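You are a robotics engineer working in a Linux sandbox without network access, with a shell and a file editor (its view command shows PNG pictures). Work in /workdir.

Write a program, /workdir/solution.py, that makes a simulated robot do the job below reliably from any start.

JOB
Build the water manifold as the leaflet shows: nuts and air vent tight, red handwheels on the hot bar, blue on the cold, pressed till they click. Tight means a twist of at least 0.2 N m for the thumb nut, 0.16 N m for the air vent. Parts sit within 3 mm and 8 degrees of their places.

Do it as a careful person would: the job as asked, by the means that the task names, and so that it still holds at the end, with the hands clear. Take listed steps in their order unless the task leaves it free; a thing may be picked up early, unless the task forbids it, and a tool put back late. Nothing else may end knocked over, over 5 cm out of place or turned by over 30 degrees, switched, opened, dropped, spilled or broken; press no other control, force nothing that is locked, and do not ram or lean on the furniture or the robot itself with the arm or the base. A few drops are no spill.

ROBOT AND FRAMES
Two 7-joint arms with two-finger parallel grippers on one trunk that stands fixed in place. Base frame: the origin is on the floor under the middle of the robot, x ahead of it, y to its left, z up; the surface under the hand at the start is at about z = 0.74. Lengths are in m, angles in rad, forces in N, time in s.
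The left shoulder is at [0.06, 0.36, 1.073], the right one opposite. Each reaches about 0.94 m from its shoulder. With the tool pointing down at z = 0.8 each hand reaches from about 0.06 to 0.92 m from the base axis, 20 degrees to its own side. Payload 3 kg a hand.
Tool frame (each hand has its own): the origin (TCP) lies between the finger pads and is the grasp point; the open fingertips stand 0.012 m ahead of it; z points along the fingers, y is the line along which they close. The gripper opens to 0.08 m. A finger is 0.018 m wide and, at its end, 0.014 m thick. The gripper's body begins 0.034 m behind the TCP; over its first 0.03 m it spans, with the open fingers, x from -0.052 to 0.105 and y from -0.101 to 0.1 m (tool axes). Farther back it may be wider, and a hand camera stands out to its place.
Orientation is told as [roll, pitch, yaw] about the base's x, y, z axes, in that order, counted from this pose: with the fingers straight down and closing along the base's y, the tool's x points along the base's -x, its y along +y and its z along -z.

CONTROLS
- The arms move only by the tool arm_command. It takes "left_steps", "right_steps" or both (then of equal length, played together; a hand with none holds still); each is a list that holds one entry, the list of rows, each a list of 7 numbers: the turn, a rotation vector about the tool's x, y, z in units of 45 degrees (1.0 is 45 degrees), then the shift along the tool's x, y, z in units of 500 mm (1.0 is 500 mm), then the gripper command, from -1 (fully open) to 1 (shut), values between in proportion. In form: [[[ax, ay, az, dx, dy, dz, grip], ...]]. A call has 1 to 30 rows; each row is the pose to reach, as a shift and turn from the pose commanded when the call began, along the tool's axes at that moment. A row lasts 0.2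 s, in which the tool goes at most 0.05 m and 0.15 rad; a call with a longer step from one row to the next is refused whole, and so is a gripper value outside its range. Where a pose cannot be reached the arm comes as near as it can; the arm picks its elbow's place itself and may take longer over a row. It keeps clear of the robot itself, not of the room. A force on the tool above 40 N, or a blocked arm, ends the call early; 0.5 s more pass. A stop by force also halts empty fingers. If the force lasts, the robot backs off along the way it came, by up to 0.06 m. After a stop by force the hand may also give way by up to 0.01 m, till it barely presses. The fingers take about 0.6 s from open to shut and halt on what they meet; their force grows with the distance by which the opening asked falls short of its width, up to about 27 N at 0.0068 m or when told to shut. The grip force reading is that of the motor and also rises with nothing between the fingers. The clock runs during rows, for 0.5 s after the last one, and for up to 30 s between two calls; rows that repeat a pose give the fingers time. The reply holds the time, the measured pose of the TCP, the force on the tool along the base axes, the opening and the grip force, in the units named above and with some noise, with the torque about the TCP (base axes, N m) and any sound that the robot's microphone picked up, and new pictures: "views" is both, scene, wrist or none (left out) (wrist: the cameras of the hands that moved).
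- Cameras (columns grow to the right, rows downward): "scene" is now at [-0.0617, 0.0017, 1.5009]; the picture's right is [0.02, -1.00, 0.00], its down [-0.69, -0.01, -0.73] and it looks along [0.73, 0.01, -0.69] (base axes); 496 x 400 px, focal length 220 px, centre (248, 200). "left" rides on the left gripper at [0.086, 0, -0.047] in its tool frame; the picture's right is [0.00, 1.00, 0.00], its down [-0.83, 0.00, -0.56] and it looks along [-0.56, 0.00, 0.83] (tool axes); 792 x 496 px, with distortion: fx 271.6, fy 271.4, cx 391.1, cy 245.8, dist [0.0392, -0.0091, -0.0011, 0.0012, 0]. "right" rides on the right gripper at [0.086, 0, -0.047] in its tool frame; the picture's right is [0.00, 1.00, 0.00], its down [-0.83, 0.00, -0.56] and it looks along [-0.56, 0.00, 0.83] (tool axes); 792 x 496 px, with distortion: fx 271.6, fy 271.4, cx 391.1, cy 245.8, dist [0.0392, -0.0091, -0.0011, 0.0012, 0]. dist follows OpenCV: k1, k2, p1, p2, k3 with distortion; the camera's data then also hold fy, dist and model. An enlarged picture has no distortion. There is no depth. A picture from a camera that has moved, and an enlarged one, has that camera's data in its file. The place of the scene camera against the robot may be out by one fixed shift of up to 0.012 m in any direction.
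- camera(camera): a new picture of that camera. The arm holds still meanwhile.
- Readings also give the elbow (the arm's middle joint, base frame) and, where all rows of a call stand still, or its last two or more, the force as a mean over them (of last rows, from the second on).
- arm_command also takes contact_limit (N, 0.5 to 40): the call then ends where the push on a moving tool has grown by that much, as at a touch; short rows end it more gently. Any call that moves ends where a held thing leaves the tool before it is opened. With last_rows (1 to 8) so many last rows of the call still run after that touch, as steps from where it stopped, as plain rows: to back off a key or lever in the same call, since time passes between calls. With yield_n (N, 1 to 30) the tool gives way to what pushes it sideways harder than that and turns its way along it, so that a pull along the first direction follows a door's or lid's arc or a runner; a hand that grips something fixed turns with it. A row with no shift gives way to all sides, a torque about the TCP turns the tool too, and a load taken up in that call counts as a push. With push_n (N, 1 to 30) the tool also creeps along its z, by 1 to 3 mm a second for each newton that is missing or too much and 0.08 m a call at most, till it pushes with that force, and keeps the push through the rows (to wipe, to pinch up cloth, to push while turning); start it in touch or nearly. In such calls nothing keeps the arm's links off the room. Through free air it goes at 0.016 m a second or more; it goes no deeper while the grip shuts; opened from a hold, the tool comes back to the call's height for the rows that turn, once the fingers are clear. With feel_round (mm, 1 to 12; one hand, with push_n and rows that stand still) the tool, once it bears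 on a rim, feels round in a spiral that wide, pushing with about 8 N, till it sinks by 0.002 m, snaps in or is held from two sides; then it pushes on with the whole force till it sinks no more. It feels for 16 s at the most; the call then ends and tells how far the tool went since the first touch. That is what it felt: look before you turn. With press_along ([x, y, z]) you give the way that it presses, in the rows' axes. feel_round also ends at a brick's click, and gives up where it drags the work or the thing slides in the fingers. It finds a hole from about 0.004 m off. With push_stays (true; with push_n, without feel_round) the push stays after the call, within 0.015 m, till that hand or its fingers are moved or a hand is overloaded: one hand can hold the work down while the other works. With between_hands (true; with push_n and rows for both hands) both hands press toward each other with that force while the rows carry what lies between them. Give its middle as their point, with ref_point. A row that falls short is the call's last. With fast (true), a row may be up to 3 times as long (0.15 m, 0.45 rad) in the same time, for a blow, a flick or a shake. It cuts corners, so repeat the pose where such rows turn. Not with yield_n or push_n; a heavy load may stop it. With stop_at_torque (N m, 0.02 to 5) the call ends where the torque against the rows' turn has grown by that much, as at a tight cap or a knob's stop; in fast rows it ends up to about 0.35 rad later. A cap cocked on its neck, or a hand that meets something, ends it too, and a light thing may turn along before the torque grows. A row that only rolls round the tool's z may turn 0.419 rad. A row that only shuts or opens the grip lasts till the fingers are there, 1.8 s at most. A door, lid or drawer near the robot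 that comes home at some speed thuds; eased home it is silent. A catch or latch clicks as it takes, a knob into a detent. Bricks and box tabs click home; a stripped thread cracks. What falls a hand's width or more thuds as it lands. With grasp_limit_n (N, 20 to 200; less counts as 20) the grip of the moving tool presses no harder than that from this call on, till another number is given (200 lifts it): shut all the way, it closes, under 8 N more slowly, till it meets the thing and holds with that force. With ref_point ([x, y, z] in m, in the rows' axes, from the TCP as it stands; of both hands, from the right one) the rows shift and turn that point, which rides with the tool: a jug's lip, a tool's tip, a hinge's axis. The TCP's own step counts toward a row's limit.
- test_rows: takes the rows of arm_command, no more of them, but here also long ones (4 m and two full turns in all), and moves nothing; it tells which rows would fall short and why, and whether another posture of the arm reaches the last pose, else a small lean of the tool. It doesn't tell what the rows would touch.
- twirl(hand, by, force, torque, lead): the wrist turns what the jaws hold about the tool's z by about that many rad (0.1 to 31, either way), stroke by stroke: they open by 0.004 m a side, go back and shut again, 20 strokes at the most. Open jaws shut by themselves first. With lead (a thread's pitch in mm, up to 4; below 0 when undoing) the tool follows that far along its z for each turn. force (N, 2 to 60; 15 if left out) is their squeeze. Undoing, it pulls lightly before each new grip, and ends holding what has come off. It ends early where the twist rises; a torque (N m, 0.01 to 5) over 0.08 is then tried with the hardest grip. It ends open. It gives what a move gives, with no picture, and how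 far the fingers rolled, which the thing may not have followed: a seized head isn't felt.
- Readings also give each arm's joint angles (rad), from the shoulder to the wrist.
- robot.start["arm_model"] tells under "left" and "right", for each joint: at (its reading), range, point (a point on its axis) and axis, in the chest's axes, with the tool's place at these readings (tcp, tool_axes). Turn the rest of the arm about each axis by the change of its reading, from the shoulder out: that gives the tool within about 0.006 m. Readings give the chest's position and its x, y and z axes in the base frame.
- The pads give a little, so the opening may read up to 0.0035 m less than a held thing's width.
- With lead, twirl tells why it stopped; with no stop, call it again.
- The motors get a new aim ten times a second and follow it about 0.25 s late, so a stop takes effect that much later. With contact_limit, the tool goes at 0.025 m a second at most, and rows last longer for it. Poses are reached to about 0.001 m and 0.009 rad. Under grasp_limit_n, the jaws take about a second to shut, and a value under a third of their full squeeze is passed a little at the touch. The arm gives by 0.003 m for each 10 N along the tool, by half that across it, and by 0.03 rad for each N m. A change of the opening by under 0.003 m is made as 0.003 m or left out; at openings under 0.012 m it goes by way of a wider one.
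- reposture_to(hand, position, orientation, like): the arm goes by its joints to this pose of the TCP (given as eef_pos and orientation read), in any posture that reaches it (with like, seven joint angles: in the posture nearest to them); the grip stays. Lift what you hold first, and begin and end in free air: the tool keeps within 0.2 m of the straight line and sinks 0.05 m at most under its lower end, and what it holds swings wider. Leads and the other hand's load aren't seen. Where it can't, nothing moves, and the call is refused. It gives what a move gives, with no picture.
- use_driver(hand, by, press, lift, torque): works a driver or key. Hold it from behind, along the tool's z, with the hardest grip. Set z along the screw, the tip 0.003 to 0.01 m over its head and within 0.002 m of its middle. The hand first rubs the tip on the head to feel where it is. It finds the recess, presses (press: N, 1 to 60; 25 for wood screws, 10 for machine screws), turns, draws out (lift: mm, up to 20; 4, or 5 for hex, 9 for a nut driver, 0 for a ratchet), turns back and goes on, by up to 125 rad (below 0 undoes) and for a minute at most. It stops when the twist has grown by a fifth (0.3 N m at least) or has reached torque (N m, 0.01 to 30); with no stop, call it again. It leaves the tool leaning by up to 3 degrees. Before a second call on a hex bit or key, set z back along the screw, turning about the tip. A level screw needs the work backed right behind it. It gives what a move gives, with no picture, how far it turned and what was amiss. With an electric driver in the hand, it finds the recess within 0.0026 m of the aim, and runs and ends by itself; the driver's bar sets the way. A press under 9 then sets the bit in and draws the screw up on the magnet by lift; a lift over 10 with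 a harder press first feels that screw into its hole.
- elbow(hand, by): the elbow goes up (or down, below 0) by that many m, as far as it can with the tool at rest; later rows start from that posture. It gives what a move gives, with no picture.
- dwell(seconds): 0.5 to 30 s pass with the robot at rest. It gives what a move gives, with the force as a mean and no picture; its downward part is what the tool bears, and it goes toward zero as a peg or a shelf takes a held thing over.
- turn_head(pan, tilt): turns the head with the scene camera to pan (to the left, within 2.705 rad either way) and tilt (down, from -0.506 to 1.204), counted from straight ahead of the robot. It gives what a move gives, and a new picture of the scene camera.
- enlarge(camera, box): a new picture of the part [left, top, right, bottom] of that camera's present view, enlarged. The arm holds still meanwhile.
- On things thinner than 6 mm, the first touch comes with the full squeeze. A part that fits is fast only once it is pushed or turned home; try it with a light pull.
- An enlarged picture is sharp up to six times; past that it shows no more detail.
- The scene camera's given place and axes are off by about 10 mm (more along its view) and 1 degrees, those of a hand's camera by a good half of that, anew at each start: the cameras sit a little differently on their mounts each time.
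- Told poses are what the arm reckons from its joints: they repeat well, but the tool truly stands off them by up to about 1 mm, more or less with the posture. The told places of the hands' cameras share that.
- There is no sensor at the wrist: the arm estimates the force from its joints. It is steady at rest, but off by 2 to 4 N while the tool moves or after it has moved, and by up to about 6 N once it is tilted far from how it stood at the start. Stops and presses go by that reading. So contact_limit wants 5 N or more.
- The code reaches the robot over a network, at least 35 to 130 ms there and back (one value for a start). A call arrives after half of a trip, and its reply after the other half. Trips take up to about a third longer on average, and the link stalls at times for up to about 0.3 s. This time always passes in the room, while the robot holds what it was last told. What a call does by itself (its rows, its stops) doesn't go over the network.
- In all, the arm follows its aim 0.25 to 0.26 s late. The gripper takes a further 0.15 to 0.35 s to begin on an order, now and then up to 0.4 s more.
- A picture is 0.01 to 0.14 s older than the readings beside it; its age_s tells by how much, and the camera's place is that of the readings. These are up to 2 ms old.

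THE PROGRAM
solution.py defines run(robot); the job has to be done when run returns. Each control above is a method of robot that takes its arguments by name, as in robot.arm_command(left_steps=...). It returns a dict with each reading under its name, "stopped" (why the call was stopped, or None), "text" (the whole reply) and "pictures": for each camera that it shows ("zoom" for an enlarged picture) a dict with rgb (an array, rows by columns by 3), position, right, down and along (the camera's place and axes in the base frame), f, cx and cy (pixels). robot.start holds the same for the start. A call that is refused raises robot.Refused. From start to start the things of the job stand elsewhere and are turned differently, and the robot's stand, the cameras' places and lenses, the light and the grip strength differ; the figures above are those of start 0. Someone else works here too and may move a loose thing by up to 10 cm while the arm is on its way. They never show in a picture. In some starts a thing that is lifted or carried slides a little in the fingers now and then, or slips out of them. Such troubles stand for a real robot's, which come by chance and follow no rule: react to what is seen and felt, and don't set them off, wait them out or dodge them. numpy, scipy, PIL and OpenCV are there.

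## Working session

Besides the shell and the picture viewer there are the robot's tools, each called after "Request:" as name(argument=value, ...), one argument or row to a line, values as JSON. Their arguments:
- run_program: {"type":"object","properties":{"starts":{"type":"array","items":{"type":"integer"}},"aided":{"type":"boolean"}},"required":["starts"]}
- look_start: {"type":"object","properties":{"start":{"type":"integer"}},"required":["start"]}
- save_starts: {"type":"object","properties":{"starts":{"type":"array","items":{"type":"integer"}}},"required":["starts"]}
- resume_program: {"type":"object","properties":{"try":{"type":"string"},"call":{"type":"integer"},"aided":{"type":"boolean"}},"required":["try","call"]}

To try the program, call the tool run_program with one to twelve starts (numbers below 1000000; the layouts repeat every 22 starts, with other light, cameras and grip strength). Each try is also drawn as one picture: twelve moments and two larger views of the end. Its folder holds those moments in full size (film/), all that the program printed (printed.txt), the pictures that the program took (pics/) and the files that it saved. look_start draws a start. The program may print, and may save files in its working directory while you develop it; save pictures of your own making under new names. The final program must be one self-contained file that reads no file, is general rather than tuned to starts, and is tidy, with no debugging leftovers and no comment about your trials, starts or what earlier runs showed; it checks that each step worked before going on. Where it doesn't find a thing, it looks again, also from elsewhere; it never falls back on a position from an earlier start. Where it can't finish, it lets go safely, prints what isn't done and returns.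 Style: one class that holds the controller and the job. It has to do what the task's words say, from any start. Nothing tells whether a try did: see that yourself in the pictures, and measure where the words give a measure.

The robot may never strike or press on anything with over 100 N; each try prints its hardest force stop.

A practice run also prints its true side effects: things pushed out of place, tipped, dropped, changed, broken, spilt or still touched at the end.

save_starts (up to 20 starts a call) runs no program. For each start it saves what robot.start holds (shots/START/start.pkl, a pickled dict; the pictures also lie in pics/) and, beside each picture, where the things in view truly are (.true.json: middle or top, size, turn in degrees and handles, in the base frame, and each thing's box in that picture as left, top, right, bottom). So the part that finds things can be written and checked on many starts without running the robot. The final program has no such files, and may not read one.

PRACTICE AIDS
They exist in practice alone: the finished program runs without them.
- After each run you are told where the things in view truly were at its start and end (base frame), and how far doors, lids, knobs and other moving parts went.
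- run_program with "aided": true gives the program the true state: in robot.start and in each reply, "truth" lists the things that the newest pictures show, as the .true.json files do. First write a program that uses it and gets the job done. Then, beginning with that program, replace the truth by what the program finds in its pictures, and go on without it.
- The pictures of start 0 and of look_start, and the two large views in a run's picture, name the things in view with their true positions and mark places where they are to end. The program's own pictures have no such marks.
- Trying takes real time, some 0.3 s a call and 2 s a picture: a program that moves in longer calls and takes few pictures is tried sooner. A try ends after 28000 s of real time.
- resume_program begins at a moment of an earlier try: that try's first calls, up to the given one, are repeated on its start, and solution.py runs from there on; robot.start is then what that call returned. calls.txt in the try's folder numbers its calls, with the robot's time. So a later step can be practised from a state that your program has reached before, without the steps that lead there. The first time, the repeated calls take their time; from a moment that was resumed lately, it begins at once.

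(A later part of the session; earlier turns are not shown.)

```bash
cd /workdir; cat src/m1.py src/m3.py
```

```text
# ---------------------------------------------------------------- the job

TRAVEL = 0.90
ROWS_PER_CALL = 24
ATTEMPTS = 10

# The places over which a hand's camera looks down on the table.
LOOKOUTS = [(0.75, 0.37), (0.75, -0.28), (0.72, 0.06), (0.68, 0.26), (0.68, -0.17), (0.8, 0.5), (0.8, -0.42)]
# How far over its seat a part meets what takes it, and how far over it rests once it has entered (mm).
ENTRY = {"hot bar": (18, 2), "cold bar": (18, 2), "clamp": (36, 2), "nut": (18, 10), "vent": (12, 8),
         "insert": (14, 12.5), "red wheel": (11, 6), "blue wheel": (11, 6)}
# The pitch (mm) of a part's thread, and the twist to tighten it with (N m).
THREADS = {"nut": (1.25, 0.3), "vent": (1.25, 0.26)}
# The height on a part of the face on which the fingertips press or feel (mm).
FACES = {"nut": 13.9, "vent": 40, "insert": 25.7, "red wheel": 17, "blue wheel": 17}


def task(name, kind, seat, host, host_height=0, angle=0.0):
    """A part's place on the board (mm), and the feature there that takes it."""
    return SimpleNamespace(name=name, kind=kind, seat=frame(np.multiply(seat, MM), turn(angle * Z)), host=host,
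                           host_pose=frame(np.array([*seat[:2], host_height]) * MM * (host != "board")))


STUDS = {"left": -105, "right": 105}
PORTS = [(bar, colour, place, x, y) for bar, colour, y in (("hot", "red", 50), ("cold", "blue", -50))
         for place, x in (("left", -60), ("middle", 0), ("right", 60))]
TASKS = [task("hot bar", "hot bar", (0, 50, 24), "board"), task("cold bar", "cold bar", (0, -50, 24), "board"),
         *(task(f"{side} clamp", "clamp", (x, 0, 48), "stud", angle=np.pi / 2) for side, x in STUDS.items()),
         *(task(f"{side} nut", "nut", (x, 0, 66), "stud") for side, x in STUDS.items()),
         task("air vent", "vent", (150, 50, 56), "nipple"),
         *(task(f"{place} {bar} insert", "insert", (x, y, 56), "port") for bar, _, place, x, y in PORTS),
         *(task(f"{place} {colour} handwheel", f"{colour} wheel", (x, y, 87.5), "insert", 56)
           for _, colour, place, x, y in PORTS)]


class ManifoldBuilder:
    """Drives the two arms and builds the manifold step by step."""

    def __init__(self, robot):
        self.robot = robot
        self.state = dict(robot.start)
        self.opening = {hand: min(robot.start[f"{hand}_width"], FULL_OPENING) for hand in SIDE}
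        self.mount = {hand: MOUNT for hand in SIDE}
        self.level = {hand: 0.0 for hand in SIDE}
        self.pictures, self.white = {}, {}
        self.board = None
        self.loose = []
        self.done = []
        self.held = None
        self.entered = None
        self.clicked = False
        self.last_place = None
        self.misses = []

    # ------------------------------------------------------------ moving

    def call(self, control, **arguments):
        try:
            reply = getattr(self.robot, control)(**arguments)
        except self.robot.Refused as refusal:
            raise RuntimeError(f"{control} was refused ({refusal})") from None
        self.state.update(reply)
        self.clicked |= "snap" in reply["text"]
        return reply

    def tool(self, hand):
        """A hand's pose, with heights set right by where that hand has found the table."""
        axes = Rotation.from_euler("xyz", self.state[f"{hand}_orientation"]).as_matrix() @ np.diag([-1, 1, -1])
        return frame(self.state[f"{hand}_eef_pos"] - self.level[hand] * Z, axes)

    def width(self, hand):
        return self.state[f"{hand}_width"]

    def play(self, paths, **options):
        """Runs the hands through equally long lists of poses; tells whether nothing stopped them."""
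        starts = {hand: self.tool(hand) for hand in paths}
        for first in range(0, max(map(len, paths.values())), ROWS_PER_CALL):
            parts = {hand: poses[first:first + ROWS_PER_CALL] for hand, poses in paths.items()}
            steps = {f"{hand}_steps": [[row(starts[hand], pose, self.opening[hand]) for pose in poses]]
                     for hand, poses in parts.items()}
            if self.call("arm_command", **steps, **options)["stopped"]:
                return False
            starts = {hand: poses[-1] for hand, poses in parts.items()}
        return True

    def move(self, hand, *stations, step=0.04, rest=1, **options):
        poses = [self.tool(hand)]
        for station in stations:
            poses += path(hand, poses[-1], station, row_count(hand, poses[-1], station, step))
        return self.play({hand: poses[1:] + poses[-1:] * rest}, **options)

    def move_both(self, targets, step=0.04, **options):
        count = max(row_count(hand, self.tool(hand), pose, step) for hand, pose in targets.items())
        return self.play({hand: path(hand, self.tool(hand), pose, count) + [pose]
                          for hand, pose in targets.items()}, **options)

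    def go(self, hand, *stations, **options):
        """A move through free air."""
        if not self.move(hand, *stations, **options):
            raise RuntimeError(f"the {hand} hand was stopped on its way ({self.state['stopped']})")

    def travel(self, hand, target, **options):
        """Goes to a pose over the top of everything on the table."""
        stations = [at_height(pose, TRAVEL) for pose in (self.tool(hand), target) if pose[2, 3] < TRAVEL - 0.005]
        self.go(hand, *stations, target, **options)

    def rise(self, hand):
        here = self.tool(hand)
        if here[2, 3] < TRAVEL - 0.005:
            self.go(hand, *(raised(here, height) for height in (0.007, 0.014, 0.021)),
                    at_height(here, max(TRAVEL, here[2, 3] + 0.021)))

    def line_up(self, hand, target):
        for _ in range(3):
            if gap(self.tool(hand), target) > 0.4 * MM:
                self.go(hand, target)
        if gap(self.tool(hand), target) > 2 * MM:
            raise RuntimeError(f"the {hand} hand does not reach its place")

    def set_jaws(self, hand, opening):
        self.opening[hand] = opening
        self.play({hand: [self.tool(hand)] * 3})

    def park(self, hand):
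        here = self.tool(hand)
        if SIDE[hand] * here[1, 3] < 0.45 or here[2, 3] < 0.97:
            facing = np.clip(SIDE[hand] * attitude(hand, here)[1], 0.3, 3.2)
            self.travel(hand, frame((0.56, 0.5 * SIDE[hand], 1.0), tool_axes(SIDE[hand] * facing)))

    def take_turn(self, hand):
        """Makes room for this hand."""
        self.park("left" if hand == "right" else "right")

    # ------------------------------------------------------------ seeing

    def look(self, hand, points=None):
        """A view from a hand's camera, enlarged to the given points."""
        if points is None:
            picture = self.pictures[hand] = self.call("camera", camera=hand)["pictures"][hand]
        else:
            whole = self.pictures[hand]
            size = whole["rgb"].shape[1::-1]
            lens = np.array([[whole["f"], 0, whole["cx"]], [0, whole["f"], whole["cy"]], [0, 0, 1]])
            pixels = project(SimpleNamespace(camera=self.tool(hand) @ self.mount[hand], lens=lens), points)
            low, high = pixels.min(0).clip(0, size), pixels.max(0).clip(0, size)
            half = np.multiply(size, np.clip(np.max((high - low + 16) / size), 1 / 6, 1) / 2)
            middle = np.clip((low + high) / 2, half, size - half)
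            box = [int(round(value)) for value in (*middle - half, *middle + half)]
            picture = self.call("enlarge", camera=hand, box=box)["pictures"]["zoom"]
        axes = Rotation.from_matrix(np.c_[picture["right"], picture["down"], picture["along"]]).as_matrix()
        tool = frame(self.tool(hand)[:3, 3], axes @ MOUNT[:3, :3].T)
        view = make_view(picture, tool @ self.mount[hand])
        view.hand, view.blockers = tool, [(fingers_shape(self.width(hand)), tool, 2 * MM)]
        if points is None:
            self.white[hand] = table_tint(view)
        view.white = self.white[hand]
        return view

    def sight_board(self, hand):
        for x, y in ((0.75, 0.06), (0.72, -0.06), (0.72, 0.2)):
            pose = viewpoint(np.array([x, y, TABLE]), 0.33, np.pi, 0.0, 0.45)
            self.travel(hand, within_reach(hand, pose))
            board = board_from_labels(self.look(hand))
            if board is not None:
                return board
        raise RuntimeError("the mounting board is not to be seen")

    def calibrate(self, hand):
        """Finds how a camera sits on its hand, by looking at the board's labels from all round."""
        self.take_turn(hand)
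        for _ in range(3):
            board, views = self.sight_board(hand), []
            labels = carry(board, block((-100, 100), (-80, 80), (12, 13)) * MM)
            for facing, tilt, distance, slant in ((4.0, 0, 0.22, 0.35), (3.1, -0.3, 0.25, 0.7), (3.1, 0, 0.2, 0.2),
                                                  (2.3, 0, 0.22, 0.35), (1.6, 0, 0.25, 0.3), (0.7, 0, 0.23, 0.2),
                                                  (0.0, 0.1, 0.2, 0.0), (0.0, 0.5, 0.3, 0.0), (-0.4, 0.5, 0.2, -0.1)):
                pose = viewpoint(board[:3, 3] + 0.012 * Z, distance, SIDE[hand] * facing, tilt, slant)
                self.travel(hand, within_reach(hand, at_height(pose, max(pose[2, 3], TRAVEL))), rest=2)
                views.append(self.look(hand, labels))
            mount, board, misfit = solve_mount(views, board)
            if misfit < 0.3:
                self.mount[hand] = mount
                self.level[hand] += board[2, 3] - TABLE
                self.board = at_height(board, TABLE)
                return
        raise RuntimeError(f"the {hand} camera could not be calibrated")

    def overview(self, x, y):
        """A view straight down on the part of the table round this place."""
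        hand, middle = "left" if y > 0.1 else "right", np.array([x, y, TABLE])
        self.take_turn(hand)
        self.opening[hand] = FULL_OPENING
        self.travel(hand, within_reach(hand, viewpoint(middle, 0.37, 0.0, 0.4)))
        return self.look(hand, middle + oblong((-0.23, 0.23), (-0.3, 0.3), 0))

    # ------------------------------------------------------------ handling

    def pick(self, leg):
        """Measures where a part is, comes down on it and takes it in the planned grip."""
        hand, part = leg.hand, leg.part
        self.loose = [each for each in self.loose if each is not part]
        self.last_place = part.pose[:3, 3]
        seen = self.inspect(hand, part.kind, part.pose, leg.start)
        tool = seen @ inverse(part.pose) @ leg.start
        self.opening[hand] = leg.grip.opening
        self.travel(hand, raised(tool, 0.035))
        view = self.look(hand, surroundings(part.kind, seen, 6 * MM))
        if gap(self.confirm(view, part.kind, seen, screens(self.assembly())), seen) > 3 * MM:
            raise RuntimeError(f"the {part.kind} has moved")
        self.move(hand, tool, step=0.005, contact_limit=10)
        if np.linalg.norm((self.tool(hand) - tool)[:3, 3]) > 3 * MM:
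            self.misses.append(leg)
            raise RuntimeError(f"the fingers met something on the way down to the {part.kind}")
        self.set_jaws(hand, 0.0)
        if not self.holds(leg):
            self.misses.append(leg)
            raise RuntimeError(f"the {part.kind} is not between the fingers")
        leg.hold = inverse(self.tool(hand)) @ tool @ inverse(leg.grip.pose)
        leg.hold[1, 3] -= (leg.hold @ leg.grip.pose)[1, 3]
        self.held = leg
        self.check_hold()

    def holds(self, leg):
        return leg.grip.widths[0] < self.width(leg.hand) < leg.grip.widths[1]

    def check_hold(self):
        """Looks where the part now sits between the fingers; tells whether it is seen there."""
        hand, kind, hold = self.held.hand, self.held.part.kind, self.held.hold
        view = self.look(hand, surroundings(kind, self.tool(hand) @ hold, 8 * MM))
        slack = np.array([1.5 * MM, 0.3 * MM, MM, 0, 0.02, 0])
        trials = [fit([view], SHAPES[kind], view.hand @ hold, wider * slack, pivot=view.hand) for wider in (1, 3)]
        pose, support = trials[int(trials[1][1] > trials[0][1] + 0.1)]
        seen = inverse(view.hand) @ pose
        # Along the line of sight the camera judges poorly, so a small shift is taken for a slide downward.
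        down, ray = -view.hand[2, :3], unit(hold[:3, 3] - self.mount[hand][:3, 3])
        slide, depth = np.linalg.lstsq(np.c_[down, ray], (seen - hold)[:3, 3], rcond=None)[0]
        swing = Rotation.from_matrix((seen @ inverse(hold))[:3, :3]).magnitude() * extent(kind) / 2
        if support > 0.45 and (abs(depth) > 3.5 * MM or swing > 2 * MM):
            self.held.hold = seen
        elif support > 0.45 and abs(slide) > 1.5 * MM:
            self.held.hold = frame(slide * down) @ hold
        return support > 0.45

    def aim(self):
        """The tool pose that puts the held part at its goal."""
        return self.held.end @ inverse(self.held.grip.pose) @ inverse(self.held.hold)

    def haul(self, height):
        """Carries the held part to this height over its goal."""
        hand, load = self.held.hand, carry(self.held.hold, part_points(self.held.part.kind))
        self.go(hand, raised(self.tool(hand), 0.018), step=0.006, rest=0)
        target = raised(self.aim(), height)
        self.go(hand, *carry_path(hand, self.tool(hand), target, load, self.heights(), self.board), target)

    def lower(self, hand, target, limit=10):
        """Comes down till something bears the load; gives the height left over the target."""
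        self.move(hand, raised(target, -0.004), step=0.002, rest=0, contact_limit=limit)
        return self.tool(hand)[2, 3] - target[2, 3]

    def ease_off(self, hand):
        """Takes the load off a hand that is pressing down."""
        self.move(hand, raised(self.tool(hand), max(self.state[f"{hand}_force"][2], 0) * 0.5 * MM), step=0.004)

    def release(self):
        leg, self.held = self.held, None
        self.set_jaws(leg.hand, leg.grip.opening)
        self.rise(leg.hand)

    def set_down(self):
        """Puts the held part on the table at its goal."""
        leg = self.held
        self.haul(0.014)
        self.check_hold()
        self.lower(leg.hand, at_height(self.aim(), min(self.aim()[2, 3], leg.end[2, 3])), 6)
        self.last_place = leg.goal[:3, 3]
        if not leg.part.fallen:
            self.loose.append(thing(leg.part.kind, leg.goal))
        self.release()

    def fetch(self, job, coming=()):
        """Moves a part about until it can go straight to its seat; gives that last leg."""
        for _ in range(7):
            self.locate(job)
            leg = self.plan(job, coming)
            if leg is None:
                self.make_room(job)
            elif leg.last:
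                return leg
            else:
                self.pick(leg)
                self.set_down()
        raise RuntimeError(f"the {job.kind} could not be brought within reach")

    def make_room(self, job):
        """Draws the board away from a part that has fallen close behind it."""
        places = [carry(inverse(self.board), middle_of(each.kind, each.pose)) for each in self.loose if each.fallen]
        if not any(place[1] > 0.09 for place in places) or self.board[0, 3] < BOARD_X - 0.03:
            raise RuntimeError(f"no hand can bring the {job.name} to its place")
        self.draw_board(BOARD_X - 0.05)

    def draw_board(self, x):
        """Draws the board this near, by its studs or by the nuts on them."""
        hooks, drawn = {}, {}
        for hand, along in STUDS.items():
            radius = 0.0135 if any(job.name == f"{hand} nut" for job in self.done) else 0.004
            stud = carry(self.board, (along * MM, 0, 0.078))
            leaning = [frame(stud, turn(-lean * Y) @ tool_axes(SIDE[hand] * np.pi / 2)) for lean in np.arange(5) / 10]
            hooks[hand] = next((pose for pose in leaning if spare_reach(hand, pose) > 0.005), leaning[-1])
            drawn[hand] = frame((x - 0.011, *stud[1:]), hooks[hand][:3, :3])
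            self.opening[hand] = 2 * (radius + 0.011)
        self.move_both({hand: at_height(pose, TRAVEL) for hand, pose in hooks.items()})
        if self.move_both(hooks, step=0.005, contact_limit=10):
            self.move_both(drawn, step=0.006)
            self.move_both({hand: frame(0.008 * X) @ self.tool(hand) for hand in SIDE})
        self.move_both({hand: at_height(self.tool(hand), TRAVEL) for hand in SIDE})
        self.loose = [each for each in self.loose if not each.fallen]
        self.find_board()
```

```bash
cd /workdir; cat src/m4.py src/plan.py
```

```text
    # ------------------------------------------------------------ fitting

    def find_seat(self, job, leg):
        """Measures what is to take the part, and sets the leg's end right by it."""
        host = self.board @ job.host_pose
        if job.host == "board":
            self.take_turn(leg.hand)
            self.opening[leg.hand] = FULL_OPENING
            self.travel(leg.hand, raised(leg.end, 0.06))
            view = self.look(leg.hand, surroundings("board", host, 6 * MM))
            seen = self.confirm(view, "board", host, screens(self.assembly()[1:]))
        else:
            seen = self.inspect(leg.hand, job.host, host, leg.end)
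        leg.end, leg.goal = (seen @ inverse(host) @ pose for pose in (leg.end, leg.goal))

    def push(self, hand, home, force, until=lambda: False):
        """Pushes straight down in short steps, each of which takes out the arm's sideways give."""
        for _ in range(24):
            if until() or self.state[f"{hand}_force"][2] > force or self.tool(hand)[2, 3] < home[2, 3] - 3 * MM:
                break
            self.move(hand, at_height(home, self.tool(hand)[2, 3] - 2.5 * MM), step=1.3 * MM, rest=0)
        return self.tool(hand)[2, 3] - home[2, 3]

    def jiggle(self, hand, sway):
        """Rubs the held part round on what it rests on, so that it can slip in."""
        here, narrow = self.tool(hand), self.held.part.kind not in ROUND
        ways = np.array([unit(here[:3, 0] * [1, 1, 0]), here[:3, 1] * (0.4 if narrow else 1)])
        shifts = [sway * min(k / 3, 1, (24 - k) / 3) * np.array([np.cos(0.6 * k), np.sin(0.6 * k)]) @ ways
                  for k in range(1, 25)]
        self.play({hand: [frame(shift - 3 * MM * Z) @ here for shift in shifts]})

    def enter(self, job):
        """Lowers the held part until it has entered what takes it; gives the height left."""
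        hand, (meets, rests) = self.held.hand, np.multiply(ENTRY[job.kind], MM)
        for sway in (0, 1.5 * MM, 2.5 * MM):
            if not self.check_hold():
                raise RuntimeError(f"the {job.kind} is not seen between the fingers")
            home = self.aim()
            if sway:
                self.jiggle(hand, sway)
                home[:2, 3] = self.tool(hand)[:2, 3]
            else:
                self.line_up(hand, raised(home, meets + 0.005))
            left = self.lower(hand, home)
            if not self.holds(self.held) or left < -3 * MM:
                raise RuntimeError(f"the {job.kind} has missed its seat")
            if left < rests:
                return left
        raise RuntimeError(f"the {job.kind} does not go in")

    def set_in(self, job):
        """Brings a part to its seat and enters it there."""
        leg = self.fetch(job)
        self.find_seat(job, leg)
        self.pick(leg)
        self.haul(ENTRY[job.kind][0] * MM + 0.008)
        self.clicked = False
        leg.left = self.enter(job)
        hand, leg.home, self.entered = leg.hand, self.aim(), leg
        if job.kind in THREADS:
            self.held = None
            return
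        if job.kind == "insert":
            self.push(hand, leg.home, 13, lambda: self.tool(hand)[2, 3] - leg.home[2, 3] < 9 * MM)
        elif job.kind in ROUND:
            self.push(hand, leg.home, 20, lambda: self.clicked)
        self.ease_off(hand)
        self.release()

    def screw_tight(self, kind):
        leg, hand, (lead, torque) = self.entered, self.entered.hand, THREADS[kind]
        if self.opening[hand]:
            self.take_turn(hand)
            self.opening[hand] = leg.grip.opening
            self.travel(hand, raised(leg.home, 0.035))
            self.lower(hand, raised(leg.home, leg.left + 0.004))
        for by in (31, 31, 31, 12, 12):
            reply = self.call("twirl", hand=hand, by=by, force=28, torque=torque, lead=lead)
            self.opening[hand] = self.width(hand)
            leg.left = max(leg.left - reply["fingers rolled"] / (2 * np.pi) * lead * MM, 0)
            if "rose to the torque" in reply["text"]:
                break
            self.move(hand, frame(leg.home[:3, 3] + leg.left * Z, self.tool(hand)[:3, :3]))
        else:
            self.unwind(hand)
            raise RuntimeError(f"the {kind} does not come tight")
        self.call("twirl", hand=hand, by=1.5, force=28, torque=torque, lead=lead)
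        self.unwind(hand)

    def unwind(self, hand):
        """Opens the jaws, rolls the wrist back from the end of its range and goes up."""
        self.set_jaws(hand, self.entered.grip.opening)
        way = -SIDE[hand] * np.sign(self.state[f"{hand}_joint angles"][6] + np.pi / 4)
        here = self.tool(hand)
        self.play({hand: [frame(here[:3, 3], turn(way * 0.12 * k * Z) @ here[:3, :3]) for k in range(1, 8)]})
        self.rise(hand)

    def press(self, kind, force):
        """Sets the fingertips on the entered part and presses with this force; gives its height over its seat."""
        hand, tips = self.entered.hand, self.entered.goal[:3, 3] + (FACES[kind] + 12) * MM * Z
        home = frame(tips, tool_axes(attitude(hand, self.entered.home)[1]))
        if spare_reach(hand, home) < 0:
            hand = max(SIDE, key=lambda hand: -gap(home, frame(shoulder(hand))))
            home = frame(tips, tool_axes(bearing(hand, tips) + 0.3 * SIDE[hand]))
        self.take_turn(hand)
        self.opening[hand] = 0.012
        self.travel(hand, raised(home, 0.02))
        self.line_up(hand, raised(home, 0.02))
        self.lower(hand, home, 6)
        left = self.push(hand, home, force, lambda: self.clicked)
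        self.ease_off(hand)
        self.rise(hand)
        return left

    def fasten(self, job):
        """Screws or presses the entered part home, and feels that it is there."""
        if job.kind in THREADS:
            self.screw_tight(job.kind)
            self.entered.left = self.press(job.kind, 0)
            if abs(self.entered.left) > 2.5 * MM:
                raise RuntimeError(f"the {job.kind} is not down on its seat")
        elif job.kind in FACES:
            for force in (27, 33):
                if self.clicked or abs(self.press(job.kind, force)) < (2 if job.kind == "insert" else 0.8) * MM:
                    return
            if not self.clicked:
                self.entered, self.last_place = None, self.entered.goal[:3, 3]
                raise RuntimeError(f"the {job.kind} does not go home")

    def install(self, job):
        if job is TASKS[0]:  # its nipple may be in the way of the hand that takes the cold bar
            self.fetch(TASKS[1], [thing(job.kind, self.board @ job.seat)])
        if not self.entered:
            self.set_in(job)
        self.fasten(job)
        self.done.append(job)
        self.entered, self.last_place, self.misses = None, None, []

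    # ------------------------------------------------------------ the whole job

    def let_go(self):
        """Gets both hands up and empty."""
        if leg := self.held:
            self.set_jaws(leg.hand, 0.0)
            if self.width(leg.hand) < 3 * MM:
                self.held, self.last_place = None, self.tool(leg.hand)[:3, 3]
            elif not self.holds(leg) and gap(self.tool(leg.hand), leg.start) < 0.01:
                self.lower(leg.hand, at_height(self.tool(leg.hand), leg.start[2, 3]), 6)
                self.release()
            else:
                self.put_aside()
        for hand in SIDE:
            if self.tool(hand)[2, 3] < TRAVEL - 0.005:
                self.set_jaws(hand, np.clip(self.width(hand) + 0.006, 0.012, FULL_OPENING))
                self.rise(hand)

    def put_aside(self):
        """Sets the held part down on a free spot, or else where it was taken from."""
        leg = self.held
        if not self.holds(leg):  # it hangs by its upper end
            leg.hold = frame(0.018 * Z) @ leg.hold
        legs = (each for lying in (False, True) for each in routes_to_table([leg], self.heights(), lying))
        self.held = next(legs, amended(leg, end=leg.start, goal=leg.part.pose))
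        self.set_down()

    def attempt(self, step, *arguments):
        """Carries out a step; where something goes wrong, takes stock and begins the step anew."""
        for tries in range(ATTEMPTS):
            try:
                if tries:
                    self.let_go()
                    self.loose = [each for each in self.loose if not each.fallen]
                    self.find_board()
                return step(*arguments)
            except RuntimeError as trouble:
                print(f"Trouble: {trouble}.")
        raise RuntimeError("it keeps going wrong")

    def set_up(self):
        if max(carry(self.board, np.outer(list(STUDS.values()), X) * MM)[:, 0]) > BOARD_X + 0.015:
            self.draw_board(BOARD_X)
        else:
            self.find_board()
        if abs(self.board[0, 3] - BOARD_X) > 0.02:
            raise RuntimeError("the mounting board is not within easy reach")
        for lookout in LOOKOUTS[:2]:
            self.survey(self.overview(*lookout))

    def withdraw(self):
        for _ in range(ATTEMPTS):
            try:
                self.let_go()
                for hand in SIDE:
                    self.park(hand)
                return
            except RuntimeError as trouble:
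                print(f"Trouble: {trouble}.")

    def build(self):
        try:
            for hand in SIDE:
                self.calibrate(hand)
            self.attempt(self.set_up)
            for job in TASKS:
                self.attempt(self.install, job)
            print("The manifold is built.")
        except RuntimeError as trouble:
            print(f"Stopped, since {trouble}. Not done: {', '.join(job.name for job in TASKS[len(self.done):])}.")
        self.withdraw()


def run(robot):
    ManifoldBuilder(robot).build()


# ---------------------------------------------------------------- room to move

BOARD_X = 0.70  # how far out both hands work with ease


def cells(points):
    places = np.rint((points[:, :2] - FLOOR_PLAN[0, 0, :2]) / CELL).astype(np.int32)
    return places.clip(0, np.array(FLOOR_PLAN.shape[:2], np.int32) - 1)


def widened(heights, margin):
    size = 2 * round(margin / CELL) + 1
    return cv2.dilate(heights, cv2.getStructuringElement(cv2.MORPH_ELLIPSE, (size, size)))


def relief(things):
    """The height of the highest thing over each cell of the table, with the leaflet at its back."""
    heights = np.full(FLOOR_PLAN.shape[:2], TABLE, np.float32)
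    solids = [carry(each.pose, solid) for each in things for solid in SHAPES[each.kind].solids]
    for solid in sorted(solids, key=lambda solid: solid[:, 2].max()):
        cv2.fillConvexPoly(heights, cv2.convexHull(cells(solid)[:, ::-1].copy()), float(solid[:, 2].max()))
    heights[-1, np.abs(FLOOR_PLAN[-1, :, 1] - 0.05) < 0.2] = TABLE + 0.2
    return widened(heights, CELL)


def headroom(heights, points):
    return np.min(points[:, 2] - heights[tuple(cells(points).T)])


@functools.lru_cache
def hand_points(opening):
    points = skin(PALM.solids + fingers_shape(opening).solids, 6 * MM)
    return points[points[:, 2] > -0.08]


@functools.lru_cache
def part_points(kind):
    return skin(SHAPES[kind].solids, 12 * MM)


def free_spots(kind, axes, heights, near):
    """Poses on the table with room for a part that is turned in one of these ways, nearest first."""
    crowded = widened(heights, 0.015 if kind in ROUND else 0.006)
    front = 0.6 if kind in ROUND else 0.56
    places = FLOOR_PLAN[50:180:8, 130:630:8].reshape(-1, 3) + TABLE * Z
    poses = [resting(kind, way, np.zeros(3)) for way in axes]
    for place in places[np.linalg.norm(places - near, axis=1).argsort()]:
        for pose in poses:
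            area = carry(pose, part_points(kind)) + place
            if crowded[tuple(cells(area).T)].max() < TABLE + MM and front < area[:, 0].min() < area[:, 0].max() < 0.97:
                yield frame(place) @ pose


# ---------------------------------------------------------------- grips

def grips(height, short, width, opening, pitches=(0,), x=0):
    """Ways to hold a part at a point on it (mm), with the tool pitched about the line along which the fingers close.

    The TCP stays short of that point, the more so where the corners of the fingertips lead."""
    return [SimpleNamespace(widths=np.add(width, (-5, 2)) * MM, opening=opening * MM,
                            pose=frame(np.array([x, 0, height]) * MM, turn(way * Z) @ tool_axes(0, pitch))
                            @ frame(-(short + 3 * abs(np.sin(2 * pitch))) * MM * Z))
            for pitch in pitches for way in ((0, np.pi) if x else (0,))]


TILTS = (0, 0.15, 0.3, 0.45, 0.6, 0.72)
ALL_ROUND = sorted(np.arange(-19, 21) * np.pi / 20, key=abs)
BAR = (grips(15.5, 6.5, 32, 54, x=20.5) + grips(15.5, 6.5, 32, 43, TILTS[:2], x=20.5),
       grips(28, 8.5, 32, 46, TILTS[:3], x=17))
HANDWHEEL = (grips(8.5, 6.5, 33, 47, TILTS[:4]) + grips(8.5, 6.5, 33, 40, TILTS[:4]),
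             grips(8.5, 6.5, 33, 46, ALL_ROUND) + grips(7.5, 9.5, 33, 46, [0.78]) + grips(11, 8, 33, 40, TILTS))
# For each kind of part, the grips in which it can be fitted, and further ones that only serve to move or turn it.
GRIPS = {
    "hot bar": BAR, "cold bar": BAR, "red wheel": HANDWHEEL, "blue wheel": HANDWHEEL,
    "clamp": (grips(12, 3.5, 24, 42, TILTS[:3]) + grips(12, 3.5, 24, 32),
              grips(15, 7, 24, 34, TILTS) + grips(12, 5, 24, 34, TILTS, x=30)),
    "nut": (grips(8.7, 5.8, 27, 42) + grips(8.7, 5.8, 27, 34), grips(6.9, 8.2, 27, 40, ALL_ROUND)),
    "vent": (grips(26, 6, 28, 44) + grips(26, 6, 28, 36), grips(31, 5, 28, 41, ALL_ROUND)),
    "insert": (grips(19.5, 8, 22.6, 35, TILTS[:4]),
               grips(19.5, 8, 22.6, 35, TILTS[4:]) + grips(19.5, 5, 22.6, 35, ALL_ROUND)
               + grips(37, 3.5, 8, 24, (0, -0.3, -0.52, -0.62, -0.72, -0.8))),
}
# A part that is being turned over may be let go with a lean from which it rights itself.
LEANS = {"insert": (0, 0.08, 0.15, 0.24), "vent": (0, 0.08, 0.16, 0.3), "nut": (0, 0.15, 0.32, 0.42),
         "red wheel": (0, 0.15, 0.32, 0.42), "blue wheel": (0, 0.15, 0.32, 0.42)}
SPINS = [frame(axes=turn(step * np.pi / 12 * Z)) for step in range(24)]


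def grasp(hand, kind, pose, grip, heights, lean=0.0):
    """The best tool pose that holds a part in this grip, in reach and clear of other things, or None.

    The part may be spun in any way that leaves it the same, and it is leant over by the given angle."""
    options, leaning = [], frame(axes=turn(-lean * Y))
    for spin in SPINS if kind in ROUND else SPINS[::12 if kind == "clamp" else 24]:
        part = pose @ spin @ leaning
        tool = part @ grip.pose
        if tool[2, 2] > -0.69 or abs(tool[2, 1]) > 0.3 or spare_reach(hand, tool) < 0:
            continue
        if lean:
            tool = raised(tool, (footing(kind, pose) - footing(kind, part))[2])
        points = carry(tool, hand_points(grip.opening))
        if headroom(heights, points) > 1.5 * MM:
            tight = min(headroom(heights, points + 4 * MM * way) for way in (X, -X, Y, -Y)) < MM
            cost = abs(roll(hand, tool) - 0.3) + 10 * tight + 20 * abs(tool[2, 1]) + 3 * (1 + tool[2, 2]) + 30 * lean
            options.append(SimpleNamespace(tool=tool, cost=cost))
    return min(options, key=lambda option: option.cost, default=None)


def amended(record, **changes):
    return SimpleNamespace(**{**vars(record), **changes})


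def takes(part, ways, heights):
    """The hands and grips with which a part can be taken up, the best first."""
    hands = sorted(SIDE, key=lambda hand: -SIDE[hand] * part.pose[1, 3])
    for (rank, grip), hand in itertools.product(enumerate(ways), hands):
        start = grasp(hand, part.kind, part.pose, grip, heights)
        if start and not any(np.allclose(grip.pose, failed.pose, atol=MM) for failed in part.failed_grips):
            yield SimpleNamespace(part=part, hand=hand, grip=grip, start=start.tool, lean=0.0,
                                  cost=start.cost + 0.2 * rank)


def route(starts, goal, heights):
    """The first of these takes that also suits the goal, with the tool's pose there, or None."""
    for take in starts:
        end = grasp(take.hand, take.part.kind, goal, take.grip, heights, take.lean)
        if end:
            return amended(take, cost=take.cost + end.cost, end=end.tool, goal=goal)
    return None


def routes_to_table(starts, heights, lying=False):
    """Routes on which a part comes to rest on a free spot of the table nearby."""
    kind, pose = starts[0].part.kind, starts[0].part.pose
    near, ways = footing(kind, pose), [turn(angle * Z) for angle in (heading(pose[:3, 0]), 0, np.pi / 2)]
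    if kind in ROUND:
        near[0], bare = BOARD_X, relief([])
        ways = [turn(angle * Z) @ LYING for angle in (np.pi, 2.4, -2.4, 0)] if lying else [UPRIGHT]
        spots = {hand: [resting(kind, way, np.array([x, 0.3 * side, TABLE])) for way in ways for x in (0.55, 0.75)]
                 for hand, side in SIDE.items()}
        starts, others = [], starts
        for lean in LEANS[kind]:
            fits = [any(grasp(take.hand, kind, spot, take.grip, bare, lean) for spot in spots[take.hand])
                    for take in others]
            starts += [amended(take, lean=lean) for take in itertools.compress(others, fits)]
            others = [take for take, fitting in zip(others, fits) if not fitting]
    spots = itertools.islice(free_spots(kind, ways, heights, near), 300 if starts else 0)
    return filter(None, (route(starts, spot, heights) for spot in spots))


def first_leg(part, seat, now, later, stops):
    """The first leg of a part's way to its seat, with so many stops on the table, or None.

    now and later are the heights of the other things at this leg's start and for all that follows."""
    fitting, spare = GRIPS[part.kind]
    if not stops:
        return route(takes(part, fitting, later), seat, later)
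    starts = list(takes(part, fitting + spare, now))
    options = []
    for leg in routes_to_table(starts, later, lying=stops > 1) if starts else ():
        onward = first_leg(thing(part.kind, leg.goal), seat, later, later, stops - 1)
        if onward:
            leg.cost += onward.cost + 5 * gap(part.pose, leg.goal)
            options.append(leg)
        if len(options) == (10 if stops == 1 else 1):
            break
    return min(options, key=lambda leg: leg.cost, default=None)


def scoop(part, heights):
    """A route that takes a fallen part out of a tight place into the open, gripped whichever way the hand fits."""
    foot, size = footing(part.kind, part.pose), extent(part.kind) / MM
    height = (middle_of(part.kind, part.pose) - foot)[2] / MM
    ways = grips(height, max(8, 15 - height), (10, size + 4), size + 12, sorted(np.arange(-4, 11) * 0.075, key=abs))
    starts = list(takes(amended(part, pose=frame(foot)), ways, heights))
    crowded = np.maximum(heights, widened(np.where(heights > TABLE + 0.03, heights, 0), 0.08))
    legs = itertools.islice(routes_to_table(starts, crowded), 30) if starts else ()
    leg = min(legs, key=lambda leg: leg.cost, default=None)
    return leg and amended(leg, part=part)


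def carry_path(hand, start, end, load, heights, board):
    """Poses that take a load (points in the tool frame) low over the table, and round the manifold where possible."""
    heights, points = widened(heights, 0.01), np.vstack([hand_points(0.035), load])
    corners = carry(board, oblong((-190, 220), (-120, 120), 0) * MM)
    gates = [end[:3, 3] + 0.055 * turn(angle * Z) @ board[:3, 0] for angle in np.arange(8) * np.pi / 4]
    options = []
    for stops in itertools.product([None, *corners], [None, *gates]):
        poses = [start]
        for place in [stop for stop in stops if stop is not None] + [end[:3, 3]]:
            station = frame((*place[:2], start[2, 3]), end[:3, :3])
            poses += path(hand, poses[-1], station, row_count(hand, poses[-1], station, 0.02))
        bottoms = np.array([carry(pose, load)[:, 2].min() for pose in poses]) - TABLE
        lifts = np.maximum([0.012 - headroom(heights, carry(pose, points)) for pose in poses], 0.025 - bottoms)
        lifts[[0, -1]] = np.maximum(lifts[[0, -1]], [0, end[2, 3] - start[2, 3]])
        lifts = np.minimum(np.maximum.accumulate(lifts), np.maximum.accumulate(lifts[::-1])[::-1])
        apart = np.abs(np.subtract.outer(*[np.arange(len(lifts))] * 2))
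        lifts = (lifts - 0.03 * np.maximum(apart - 1, 0)).max(1)
        poses = [raised(pose, lift) for pose, lift in zip(poses, lifts)]
        places = np.array([pose[:3, 3] for pose in (start, *poses)])
        outside = np.abs(carry(inverse(board), places[1:])[:, :2] - (0.016, 0)) - (0.15, 0.05)
        harm = 1 + 9 * np.exp(-np.linalg.norm(outside.clip(0), axis=1) / 0.035) + 6 * (places[1:, 0] < 0.6)
        cost = harm * (0.05 + bottoms + lifts) @ np.linalg.norm(np.diff(places, axis=0), axis=1)
        options.append((cost + 100 * sum(max(0.002 - spare_reach(hand, pose), 0) for pose in poses[2:-2]), poses))
    return min(options, key=lambda option: option[0])[1]
```

```bash
cd /workdir; cat src/debug.py dev/d_all.py dev/d_inject.py dev/sum.sh mk.py; ls runs/027_start2 | head -40; head -c 2500 runs/027_start2/log.txt
```

```text
import pickle, base64, traceback, time
np.set_printoptions(precision=4, suppress=True, linewidth=200)
LOG = open('log.txt', 'w'); CALLS = [0]; PICS = [0]; QUIET = [0]
M = ManifoldBuilder
def log(*a):
    print(f'[{CALLS[0]}]', *a, file=LOG, flush=True)
_call = M.call
def call(self, control, **k):
    r = _call(self, control, **k); CALLS[0] += 1
    h = k.get('hand') or ('left' if 'left_steps' in k else 'right')
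    if control not in ('camera', 'enlarge'):
        o = {a: b for a, b in k.items() if not a.endswith('_steps')}
        extra = [l for l in r['text'].splitlines() if not l.startswith(('left_', 'right_', 'time_s', 'chest', 'head', 'left joints', 'right joints'))]
        log(control, h, o, 'pos', self.tool(h)[:3, 3], 'w', r[h + '_width'], 'g', r[h + '_grip_force'], 'F', r[h + '_force'], 'T', r[h + '_ft_torque'], '|', ' '.join(extra))
    return r
M.call = call
def snap(self, name):
    d = {k: v for k, v in vars(self).items() if k not in ('robot', 'state', 'pictures') and not callable(v)}
    pickle.dump(dict(d, calls=CALLS[0], pictures={h: dict(f=p['f'], cx=p['cx'], cy=p['cy']) for h, p in self.pictures.items()}), open(f'state_{CALLS[0]:04d}_{name}.pkl', 'wb'))
def begin(robot):
    b = M(robot)
    if STATE:
        b.__dict__.update(pickle.loads(base64.b64decode(STATE))); CALLS[0] = b.calls
        b.done = [j for j in TASKS if j.name in [d.name for d in b.done]]
        for p in b.pictures.values(): p['rgb'] = np.zeros((496, 792, 3), np.uint8)
    return b
def keep(view, name):
    d = {k: v for k, v in vars(view).items() if k not in ('tint', 'blockers', 'rgb')}
    d['png'] = cv2.imencode('.png', view.rgb)[1]
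    pickle.dump(d, open(f'view_{name}.pkl', 'wb'))
def overlay(view, body, p, blockers=()):
    im = view.rgb.copy()
    for q in project(view, outline(view, body, p, blockers)[0][::4]): cv2.circle(im, tuple((q * 8).astype(int)), 6, (0, 255, 0), -1, cv2.LINE_AA, 3)
    PICS[0] += 1; cv2.imwrite(f'fit_{CALLS[0]:04d}_{PICS[0]}.jpg', im[..., ::-1])
def quiet(f, *a, **k):
    QUIET[0] += 1
    try: return f(*a, **k)
    finally: QUIET[0] -= 1
_fit = fit
def fit(views, body, pose, slack, blockers=(), pivot=None):
    p, s = _fit(views, body, pose, slack, blockers, pivot)
    if not QUIET[0]:
        overlay(views[0], body, p, blockers)
        log('  fit', [k for k, v in SHAPES.items() if v is body][0], p[:3, 3], 'd', ((p - pose)[:3, 3] * 1e3).round(2), 'turn', Rotation.from_matrix((p @ inverse(pose))[:3, :3]).as_rotvec().round(3), 'sup', round(float(s), 2))
    return p, s
_spot = spot_things
def spot_things(view, *a):
    f = quiet(_spot, view, *a); keep(view, f'{CALLS[0]:04d}')
    log('  spotted', [(t.kind, *t.pose[:2, 3].round(3).tolist()) for t in f]); return f
_strays = strays
def strays(view, kind, *a):
    g = quiet(_strays, view, kind, *a); keep(view, f'stray{CALLS[0]:04d}')
    log('  strays', kind, [(middle_of(kind, ps[0]).round(3).tolist(), ps[0][:3, 2].round(1).tolist(), len(ps)) for ps in g[:4]]); return g
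_recognise = recognise
def recognise(views, kind, guesses, blockers):
    p, s = quiet(_recognise, views, kind, guesses, blockers)
    for i, v in enumerate(views): overlay(v, SHAPES[kind], p, blockers); keep(v, f'close{CALLS[0]:04d}_{i}')
    pickle.dump((kind, guesses), open(f'guess{CALLS[0]:04d}.pkl', 'wb'))
    log('  recognised', kind, middle_of(kind, p), p[:3, 2].round(2), 'foot', round(1e3 * (footing(kind, p)[2] - TABLE), 1), 'sup', round(float(s), 2)); return p, s
def traced(name, tell):
    f = getattr(M, name)
    def g(self, *a, **k):
        r = f(self, *a, **k); log('>', name, *tell(self, r, *a)); return r
    setattr(M, name, g)
def pitch_of(h, p): return round(float(attitude(h, p)[0] @ turn(attitude(h, p)[1] * Z) @ -Y), 2), round(float(roll(h, p)), 2)
traced('plan', lambda b, l, job, *a: (job.name, 'NONE') if not l else (job.name, l.hand, 'grip', ([g is l.grip for g in sum(GRIPS[job.kind], [])] + [True]).index(True), l.part.pose[:3, 3], pitch_of(l.hand, l.start), pitch_of(l.hand, l.end), 'cost', round(l.cost, 1), 'LAST' if l.last else l.goal[:3, 3]))
traced('lower', lambda b, r, *a: (round(r * 1e3, 1),))
traced('enter', lambda b, r, job: (job.name, round(r * 1e3, 1)))
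traced('press', lambda b, r, kind, force: (kind, round(r * 1e3, 1), b.clicked))
traced('jiggle', lambda b, r, *a: ())
_install = M.install
def install(self, job):
    log('=====', job.name)
    if not self.entered: snap(self, job.name.replace(' ', '_'))
    try: return _install(self, job)
    except RuntimeError as e:
        log('TROUBLE', e); snap(self, 'trouble'); raise
M.install = install
def run(robot):
    b = begin(robot)
    try:
        if STATE:
            for job in TASKS[len(b.done):]: b.attempt(b.install, job)
            b.withdraw()
        else:
            b.build()
    except Exception:
        snap(b, 'crash'); print(traceback.format_exc()[-700:])
RNG = [None]; FAKE = []
PROB = {'hot bar': 0.7, 'cold bar': 0.7, 'clamp': 0.3, 'nut': 0.3, 'vent': 0.4}
_haul = M.haul
def haul(self, height):
    leg, rng = self.held, RNG[0]; kind = leg.part.kind; hand = leg.hand
    if not leg.last or DROPPED[0] or rng.random() > PROB.get(kind, 0.45):
        return _haul(self, height)
    DROPPED[0] = True
    self.go(hand, raised(self.tool(hand), 0.018), step=0.006, rest=0)
    here = self.tool(hand); target = raised(self.aim(), height)
    poses = [here]
    for p in carry_path(hand, here, target, carry(leg.hold, part_points(kind)), self.heights(), self.board) + [target]:
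        poses += path(hand, poses[-1], p, row_count(hand, poses[-1], p, 0.04))
    poses = poses[1:] + poses[-1:] * 4
    k = int(rng.integers(len(poses) // 3, len(poses) - 4)); first = max(k - 12, 0)
    if first: self.play({hand: poses[:first]})
    here = poses[first - 1] if first else here
    self.call('arm_command', **{hand + '_steps': [[row(here, q, 0.0 if first + i < k - 2 else self.width(hand) + 0.008) for i, q in enumerate(poses[first:k + 3])]]})
    log('DROP', kind, k, len(poses), 'at', (carry(inverse(self.board), poses[k][:3, 3]) * 1e3).round())
    self.opening[hand] = self.width(hand); self.rise(hand)
    raise RuntimeError('injected drop')
M.haul = haul
DROPPED = [False]
_hunt = M.hunt
def hunt(self, view, job):
    word = {'hot bar': 'hot', 'cold bar': 'cold'}.get(job.kind, job.kind.split()[0])
    log('TRUTH', [((carry(inverse(self.board), t['centre']) * 1e3).round().tolist(), t['yaw'], t['tilt']) for t in self.state.get('truth', []) if word in t['name'] and all(np.linalg.norm(middle_of(e.kind, e.pose) - t['centre']) > 0.008 for e in self.assembly() + self.loose)])
    return _hunt(self, view, job)
M.hunt = hunt
ATTEMPTS = 4
def run(robot):
    b = begin(robot); RNG[0] = np.random.default_rng(int(robot.start['left_eef_pos'][0] * 1e5))
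    try:
        for hand in SIDE: b.calibrate(hand)
        b.attempt(b.set_up)
        for job in TASKS:
            DROPPED[0] = False
            if job.host == 'insert' and any(np.allclose(f.seat[:2, 3], job.seat[:2, 3]) for f in FAKE): continue
            try:
                b.attempt(b.install, job)
                if DROPPED[0]: log('RECOVERED', job.name)
            except RuntimeError:
                log('LOST', job.name); FAKE.append(job)
                if job.kind in ('hot bar', 'cold bar', 'clamp'): break
                b.let_go(); STOCK[job.kind] -= 1; b.entered = b.last_place = None; b.misses = []
                b.loose = [t for t in b.loose if not t.fallen]
        b.withdraw()
    except Exception:
        snap(b, 'crash'); log('CRASH', traceback.format_exc()[-700:].replace('\n', ' / '))
#!/bin/bash
# sum.sh RUN... : drops and outcomes
for r in "$@"; do echo "== $r"; grep -E "DROP|RECOVERED|LOST|CRASH|TRUTH|TROUBLE" $r/log.txt | grep -v "injected drop" | awk '/TRUTH/{if(t)next; t=1} /DROP/{t=0} {print}' | sed -e 's/TROUBLE the .* hand was stopped on its way (stopped in row [0-9]* ([a-z ]*)/STOP/' | cut -c1-${W:-110} | awk '{k=$0; sub(/^\[[0-9]*\] /,"",k); if(k!=p) printf "%s%s", (/DROP/?"\n":" | "), $0; p=k} END{print ""}'; done
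"""python3 mk.py final | python3 mk.py dev DRIVER.py [STATE.pkl]"""
import sys, glob, base64
text = ''.join(open(f).read() for f in ['src/core.py', 'src/arm.py', 'src/find.py', 'src/plan.py', *sorted(glob.glob('src/m[0-9].py'))])
if sys.argv[1] != 'final':
    state = base64.b64encode(open(sys.argv[3], 'rb').read()) if len(sys.argv) > 3 else None
    text += f'\nSTATE = {state!r}\n' + open('src/debug.py').read() + open(sys.argv[2]).read()
compile(text, 'solution.py', 'exec')
open('solution.py', 'w').write(text)
calls.txt
film
film.png
fit_0050_1.jpg
fit_0050_2.jpg
fit_0050_3.jpg
fit_0050_4.jpg
fit_0063_5.jpg
fit_0065_6.jpg
fit_0067_7.jpg
fit_0072_10.jpg
fit_0072_11.jpg
fit_0072_8.jpg
fit_0072_9.jpg
fit_0083_12.jpg
fit_0083_13.jpg
fit_0085_14.jpg
fit_0087_15.jpg
fit_0089_16.jpg
fit_0094_17.jpg
fit_0094_18.jpg
fit_0094_19.jpg
fit_0094_20.jpg
fit_0105_21.jpg
fit_0105_22.jpg
fit_0107_23.jpg
fit_0109_24.jpg
fit_0111_25.jpg
fit_0116_26.jpg
fit_0116_27.jpg
fit_0116_28.jpg
fit_0116_29.jpg
fit_0127_30.jpg
fit_0127_31.jpg
fit_0129_32.jpg
fit_0131_33.jpg
fit_0133_34.jpg
guess0083.pkl
guess0105.pkl
guess0127.pkl
[1] arm_command right {} pos [ 0.56   -0.5008  0.9999] w 0.0801 g 0.0 F [-0.4, -0.1, -1.3] T [-0.03, 0.0, 0.13] | 
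[2] arm_command left {} pos [0.6927 0.0602 0.9895] w 0.0801 g 0.2 F [1.4, 0.9, 0.4] T [-0.02, 0.15, -0.07] | 
[4] arm_command left {} pos [0.8004 0.068  0.9124] w 0.0801 g 0.0 F [0.4, 1.1, 0.6] T [0.05, 0.22, -0.02] | 
[6] arm_command left {} pos [0.7288 0.0633 0.9245] w 0.0801 g 0.0 F [1.1, 0.0, -3.6] T [0.17, 0.04, -0.02] | 
[8] arm_command left {} pos [0.8024 0.0732 0.9003] w 0.0801 g 0.0 F [1.4, -0.6, -1.7] T [0.12, 0.24, 0.03] | 
[10] arm_command left {} pos [0.7963 0.0547 0.9113] w 0.0801 g 0.1 F [1.9, -1.5, -2.9] T [0.32, 0.43, -0.09] | 
[12] arm_command left {} pos [0.7892 0.0497 0.9439] w 0.0801 g 0.0 F [1.1, 0.7, -0.1] T [-0.15, 0.32, -0.06] | 
[14] arm_command left {} pos [0.763  0.0347 0.9312] w 0.0801 g 0.0 F [0.9, -0.4, -1.5] T [0.11, 0.15, -0.02] | 
[16] arm_command left {} pos [0.7123 0.06   0.8997] w 0.0801 g 0.1 F [1.4, 1.4, -0.6] T [-0.09, 0.27, 0.02] | 
[18] arm_command left {} pos [0.7404 0.0604 0.9696] w 0.0801 g 0.1 F [0.5, 0.8, -1.9] T [-0.1, -0.03, -0.06] | 
[20] arm_command left {} pos [0.7277 0.0891 0.9001] w 0.0801 g 0.1 F [0.2, -1.0, -1.0] T [0.2, -0.07, -0.05] | 
[22] arm_command left {} pos [0.5602 0.5002 1.0011] w 0.0801 g 0.1 F [-0.4, -1.4, -0.5] T [0.2, -0.06, -0.13] | 
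[23] arm_command right {} pos [0.6923 0.0603 0.99  ] w 0.0801 g 0.0 F [-0.3, 0.6, -0.3] T [-0.23, 0.04, 0.01] | 
[25] arm_command right {} pos [0.7539 0.0287 0.9125] w 0.0801 g 0.0 F [-0.8, 2.0, -1.4] T [-0.29, -0.06, 0.1] | 
[27] arm_command right {} pos [0.7293 0.0624 0.9241] w 0.0801 g 0.1 F [0.4, 0.2, -0.2] T [-0.06, 0.04, 0.16] | 
[29] arm_command right {} pos [0.7569 0.0206 0.9006] w 0.0801 g 0.0 F [-0.1, 1.5, -0.4] T [-0.28, 0.05, 0.05] | 
[31] arm_command right {} pos [0.7501 0.0416 0.9114] w 0.0801 g 0.0 F [0.1, 0.6, -1.2] T [-0.12, -0.09, -0.01] | 
[33] arm_command right {} pos [0.7417 0.0464 0.9446] w 0.0801 g 0.0 F [-0.8, 0.5, -1.4] T [-0.09, -0.14, -0.02] | 
[35] arm_command right {} pos [0.7307 0.0689 0.9298] w 0.0801 g 0.0 F [1.5, 0.6, -1.5] T [-0.18, 0.09, 0.02] | 
[37] arm_command right {} pos [0.7126 0.0641 0.9005] w 0.0801 g 0.0 F [-0.3, 0.0, -0.8] T [-0.08, 0.03, 0.14] | 
[39] arm_command right {} pos [0.741  0.0651 0.9692] w 0.0801 g 0.1 F [-0.2, 0.3, -1.2] T [-0.17, -0.05, -0.03] | 
[41] arm_command right {} pos [0.727  0.0358 0.8999] w 0.0801 g 0.1 F [0.2, -0.1, -0.4] T [-0.16, -0.06, 0.01] | 
[43] arm_command left {} pos
```

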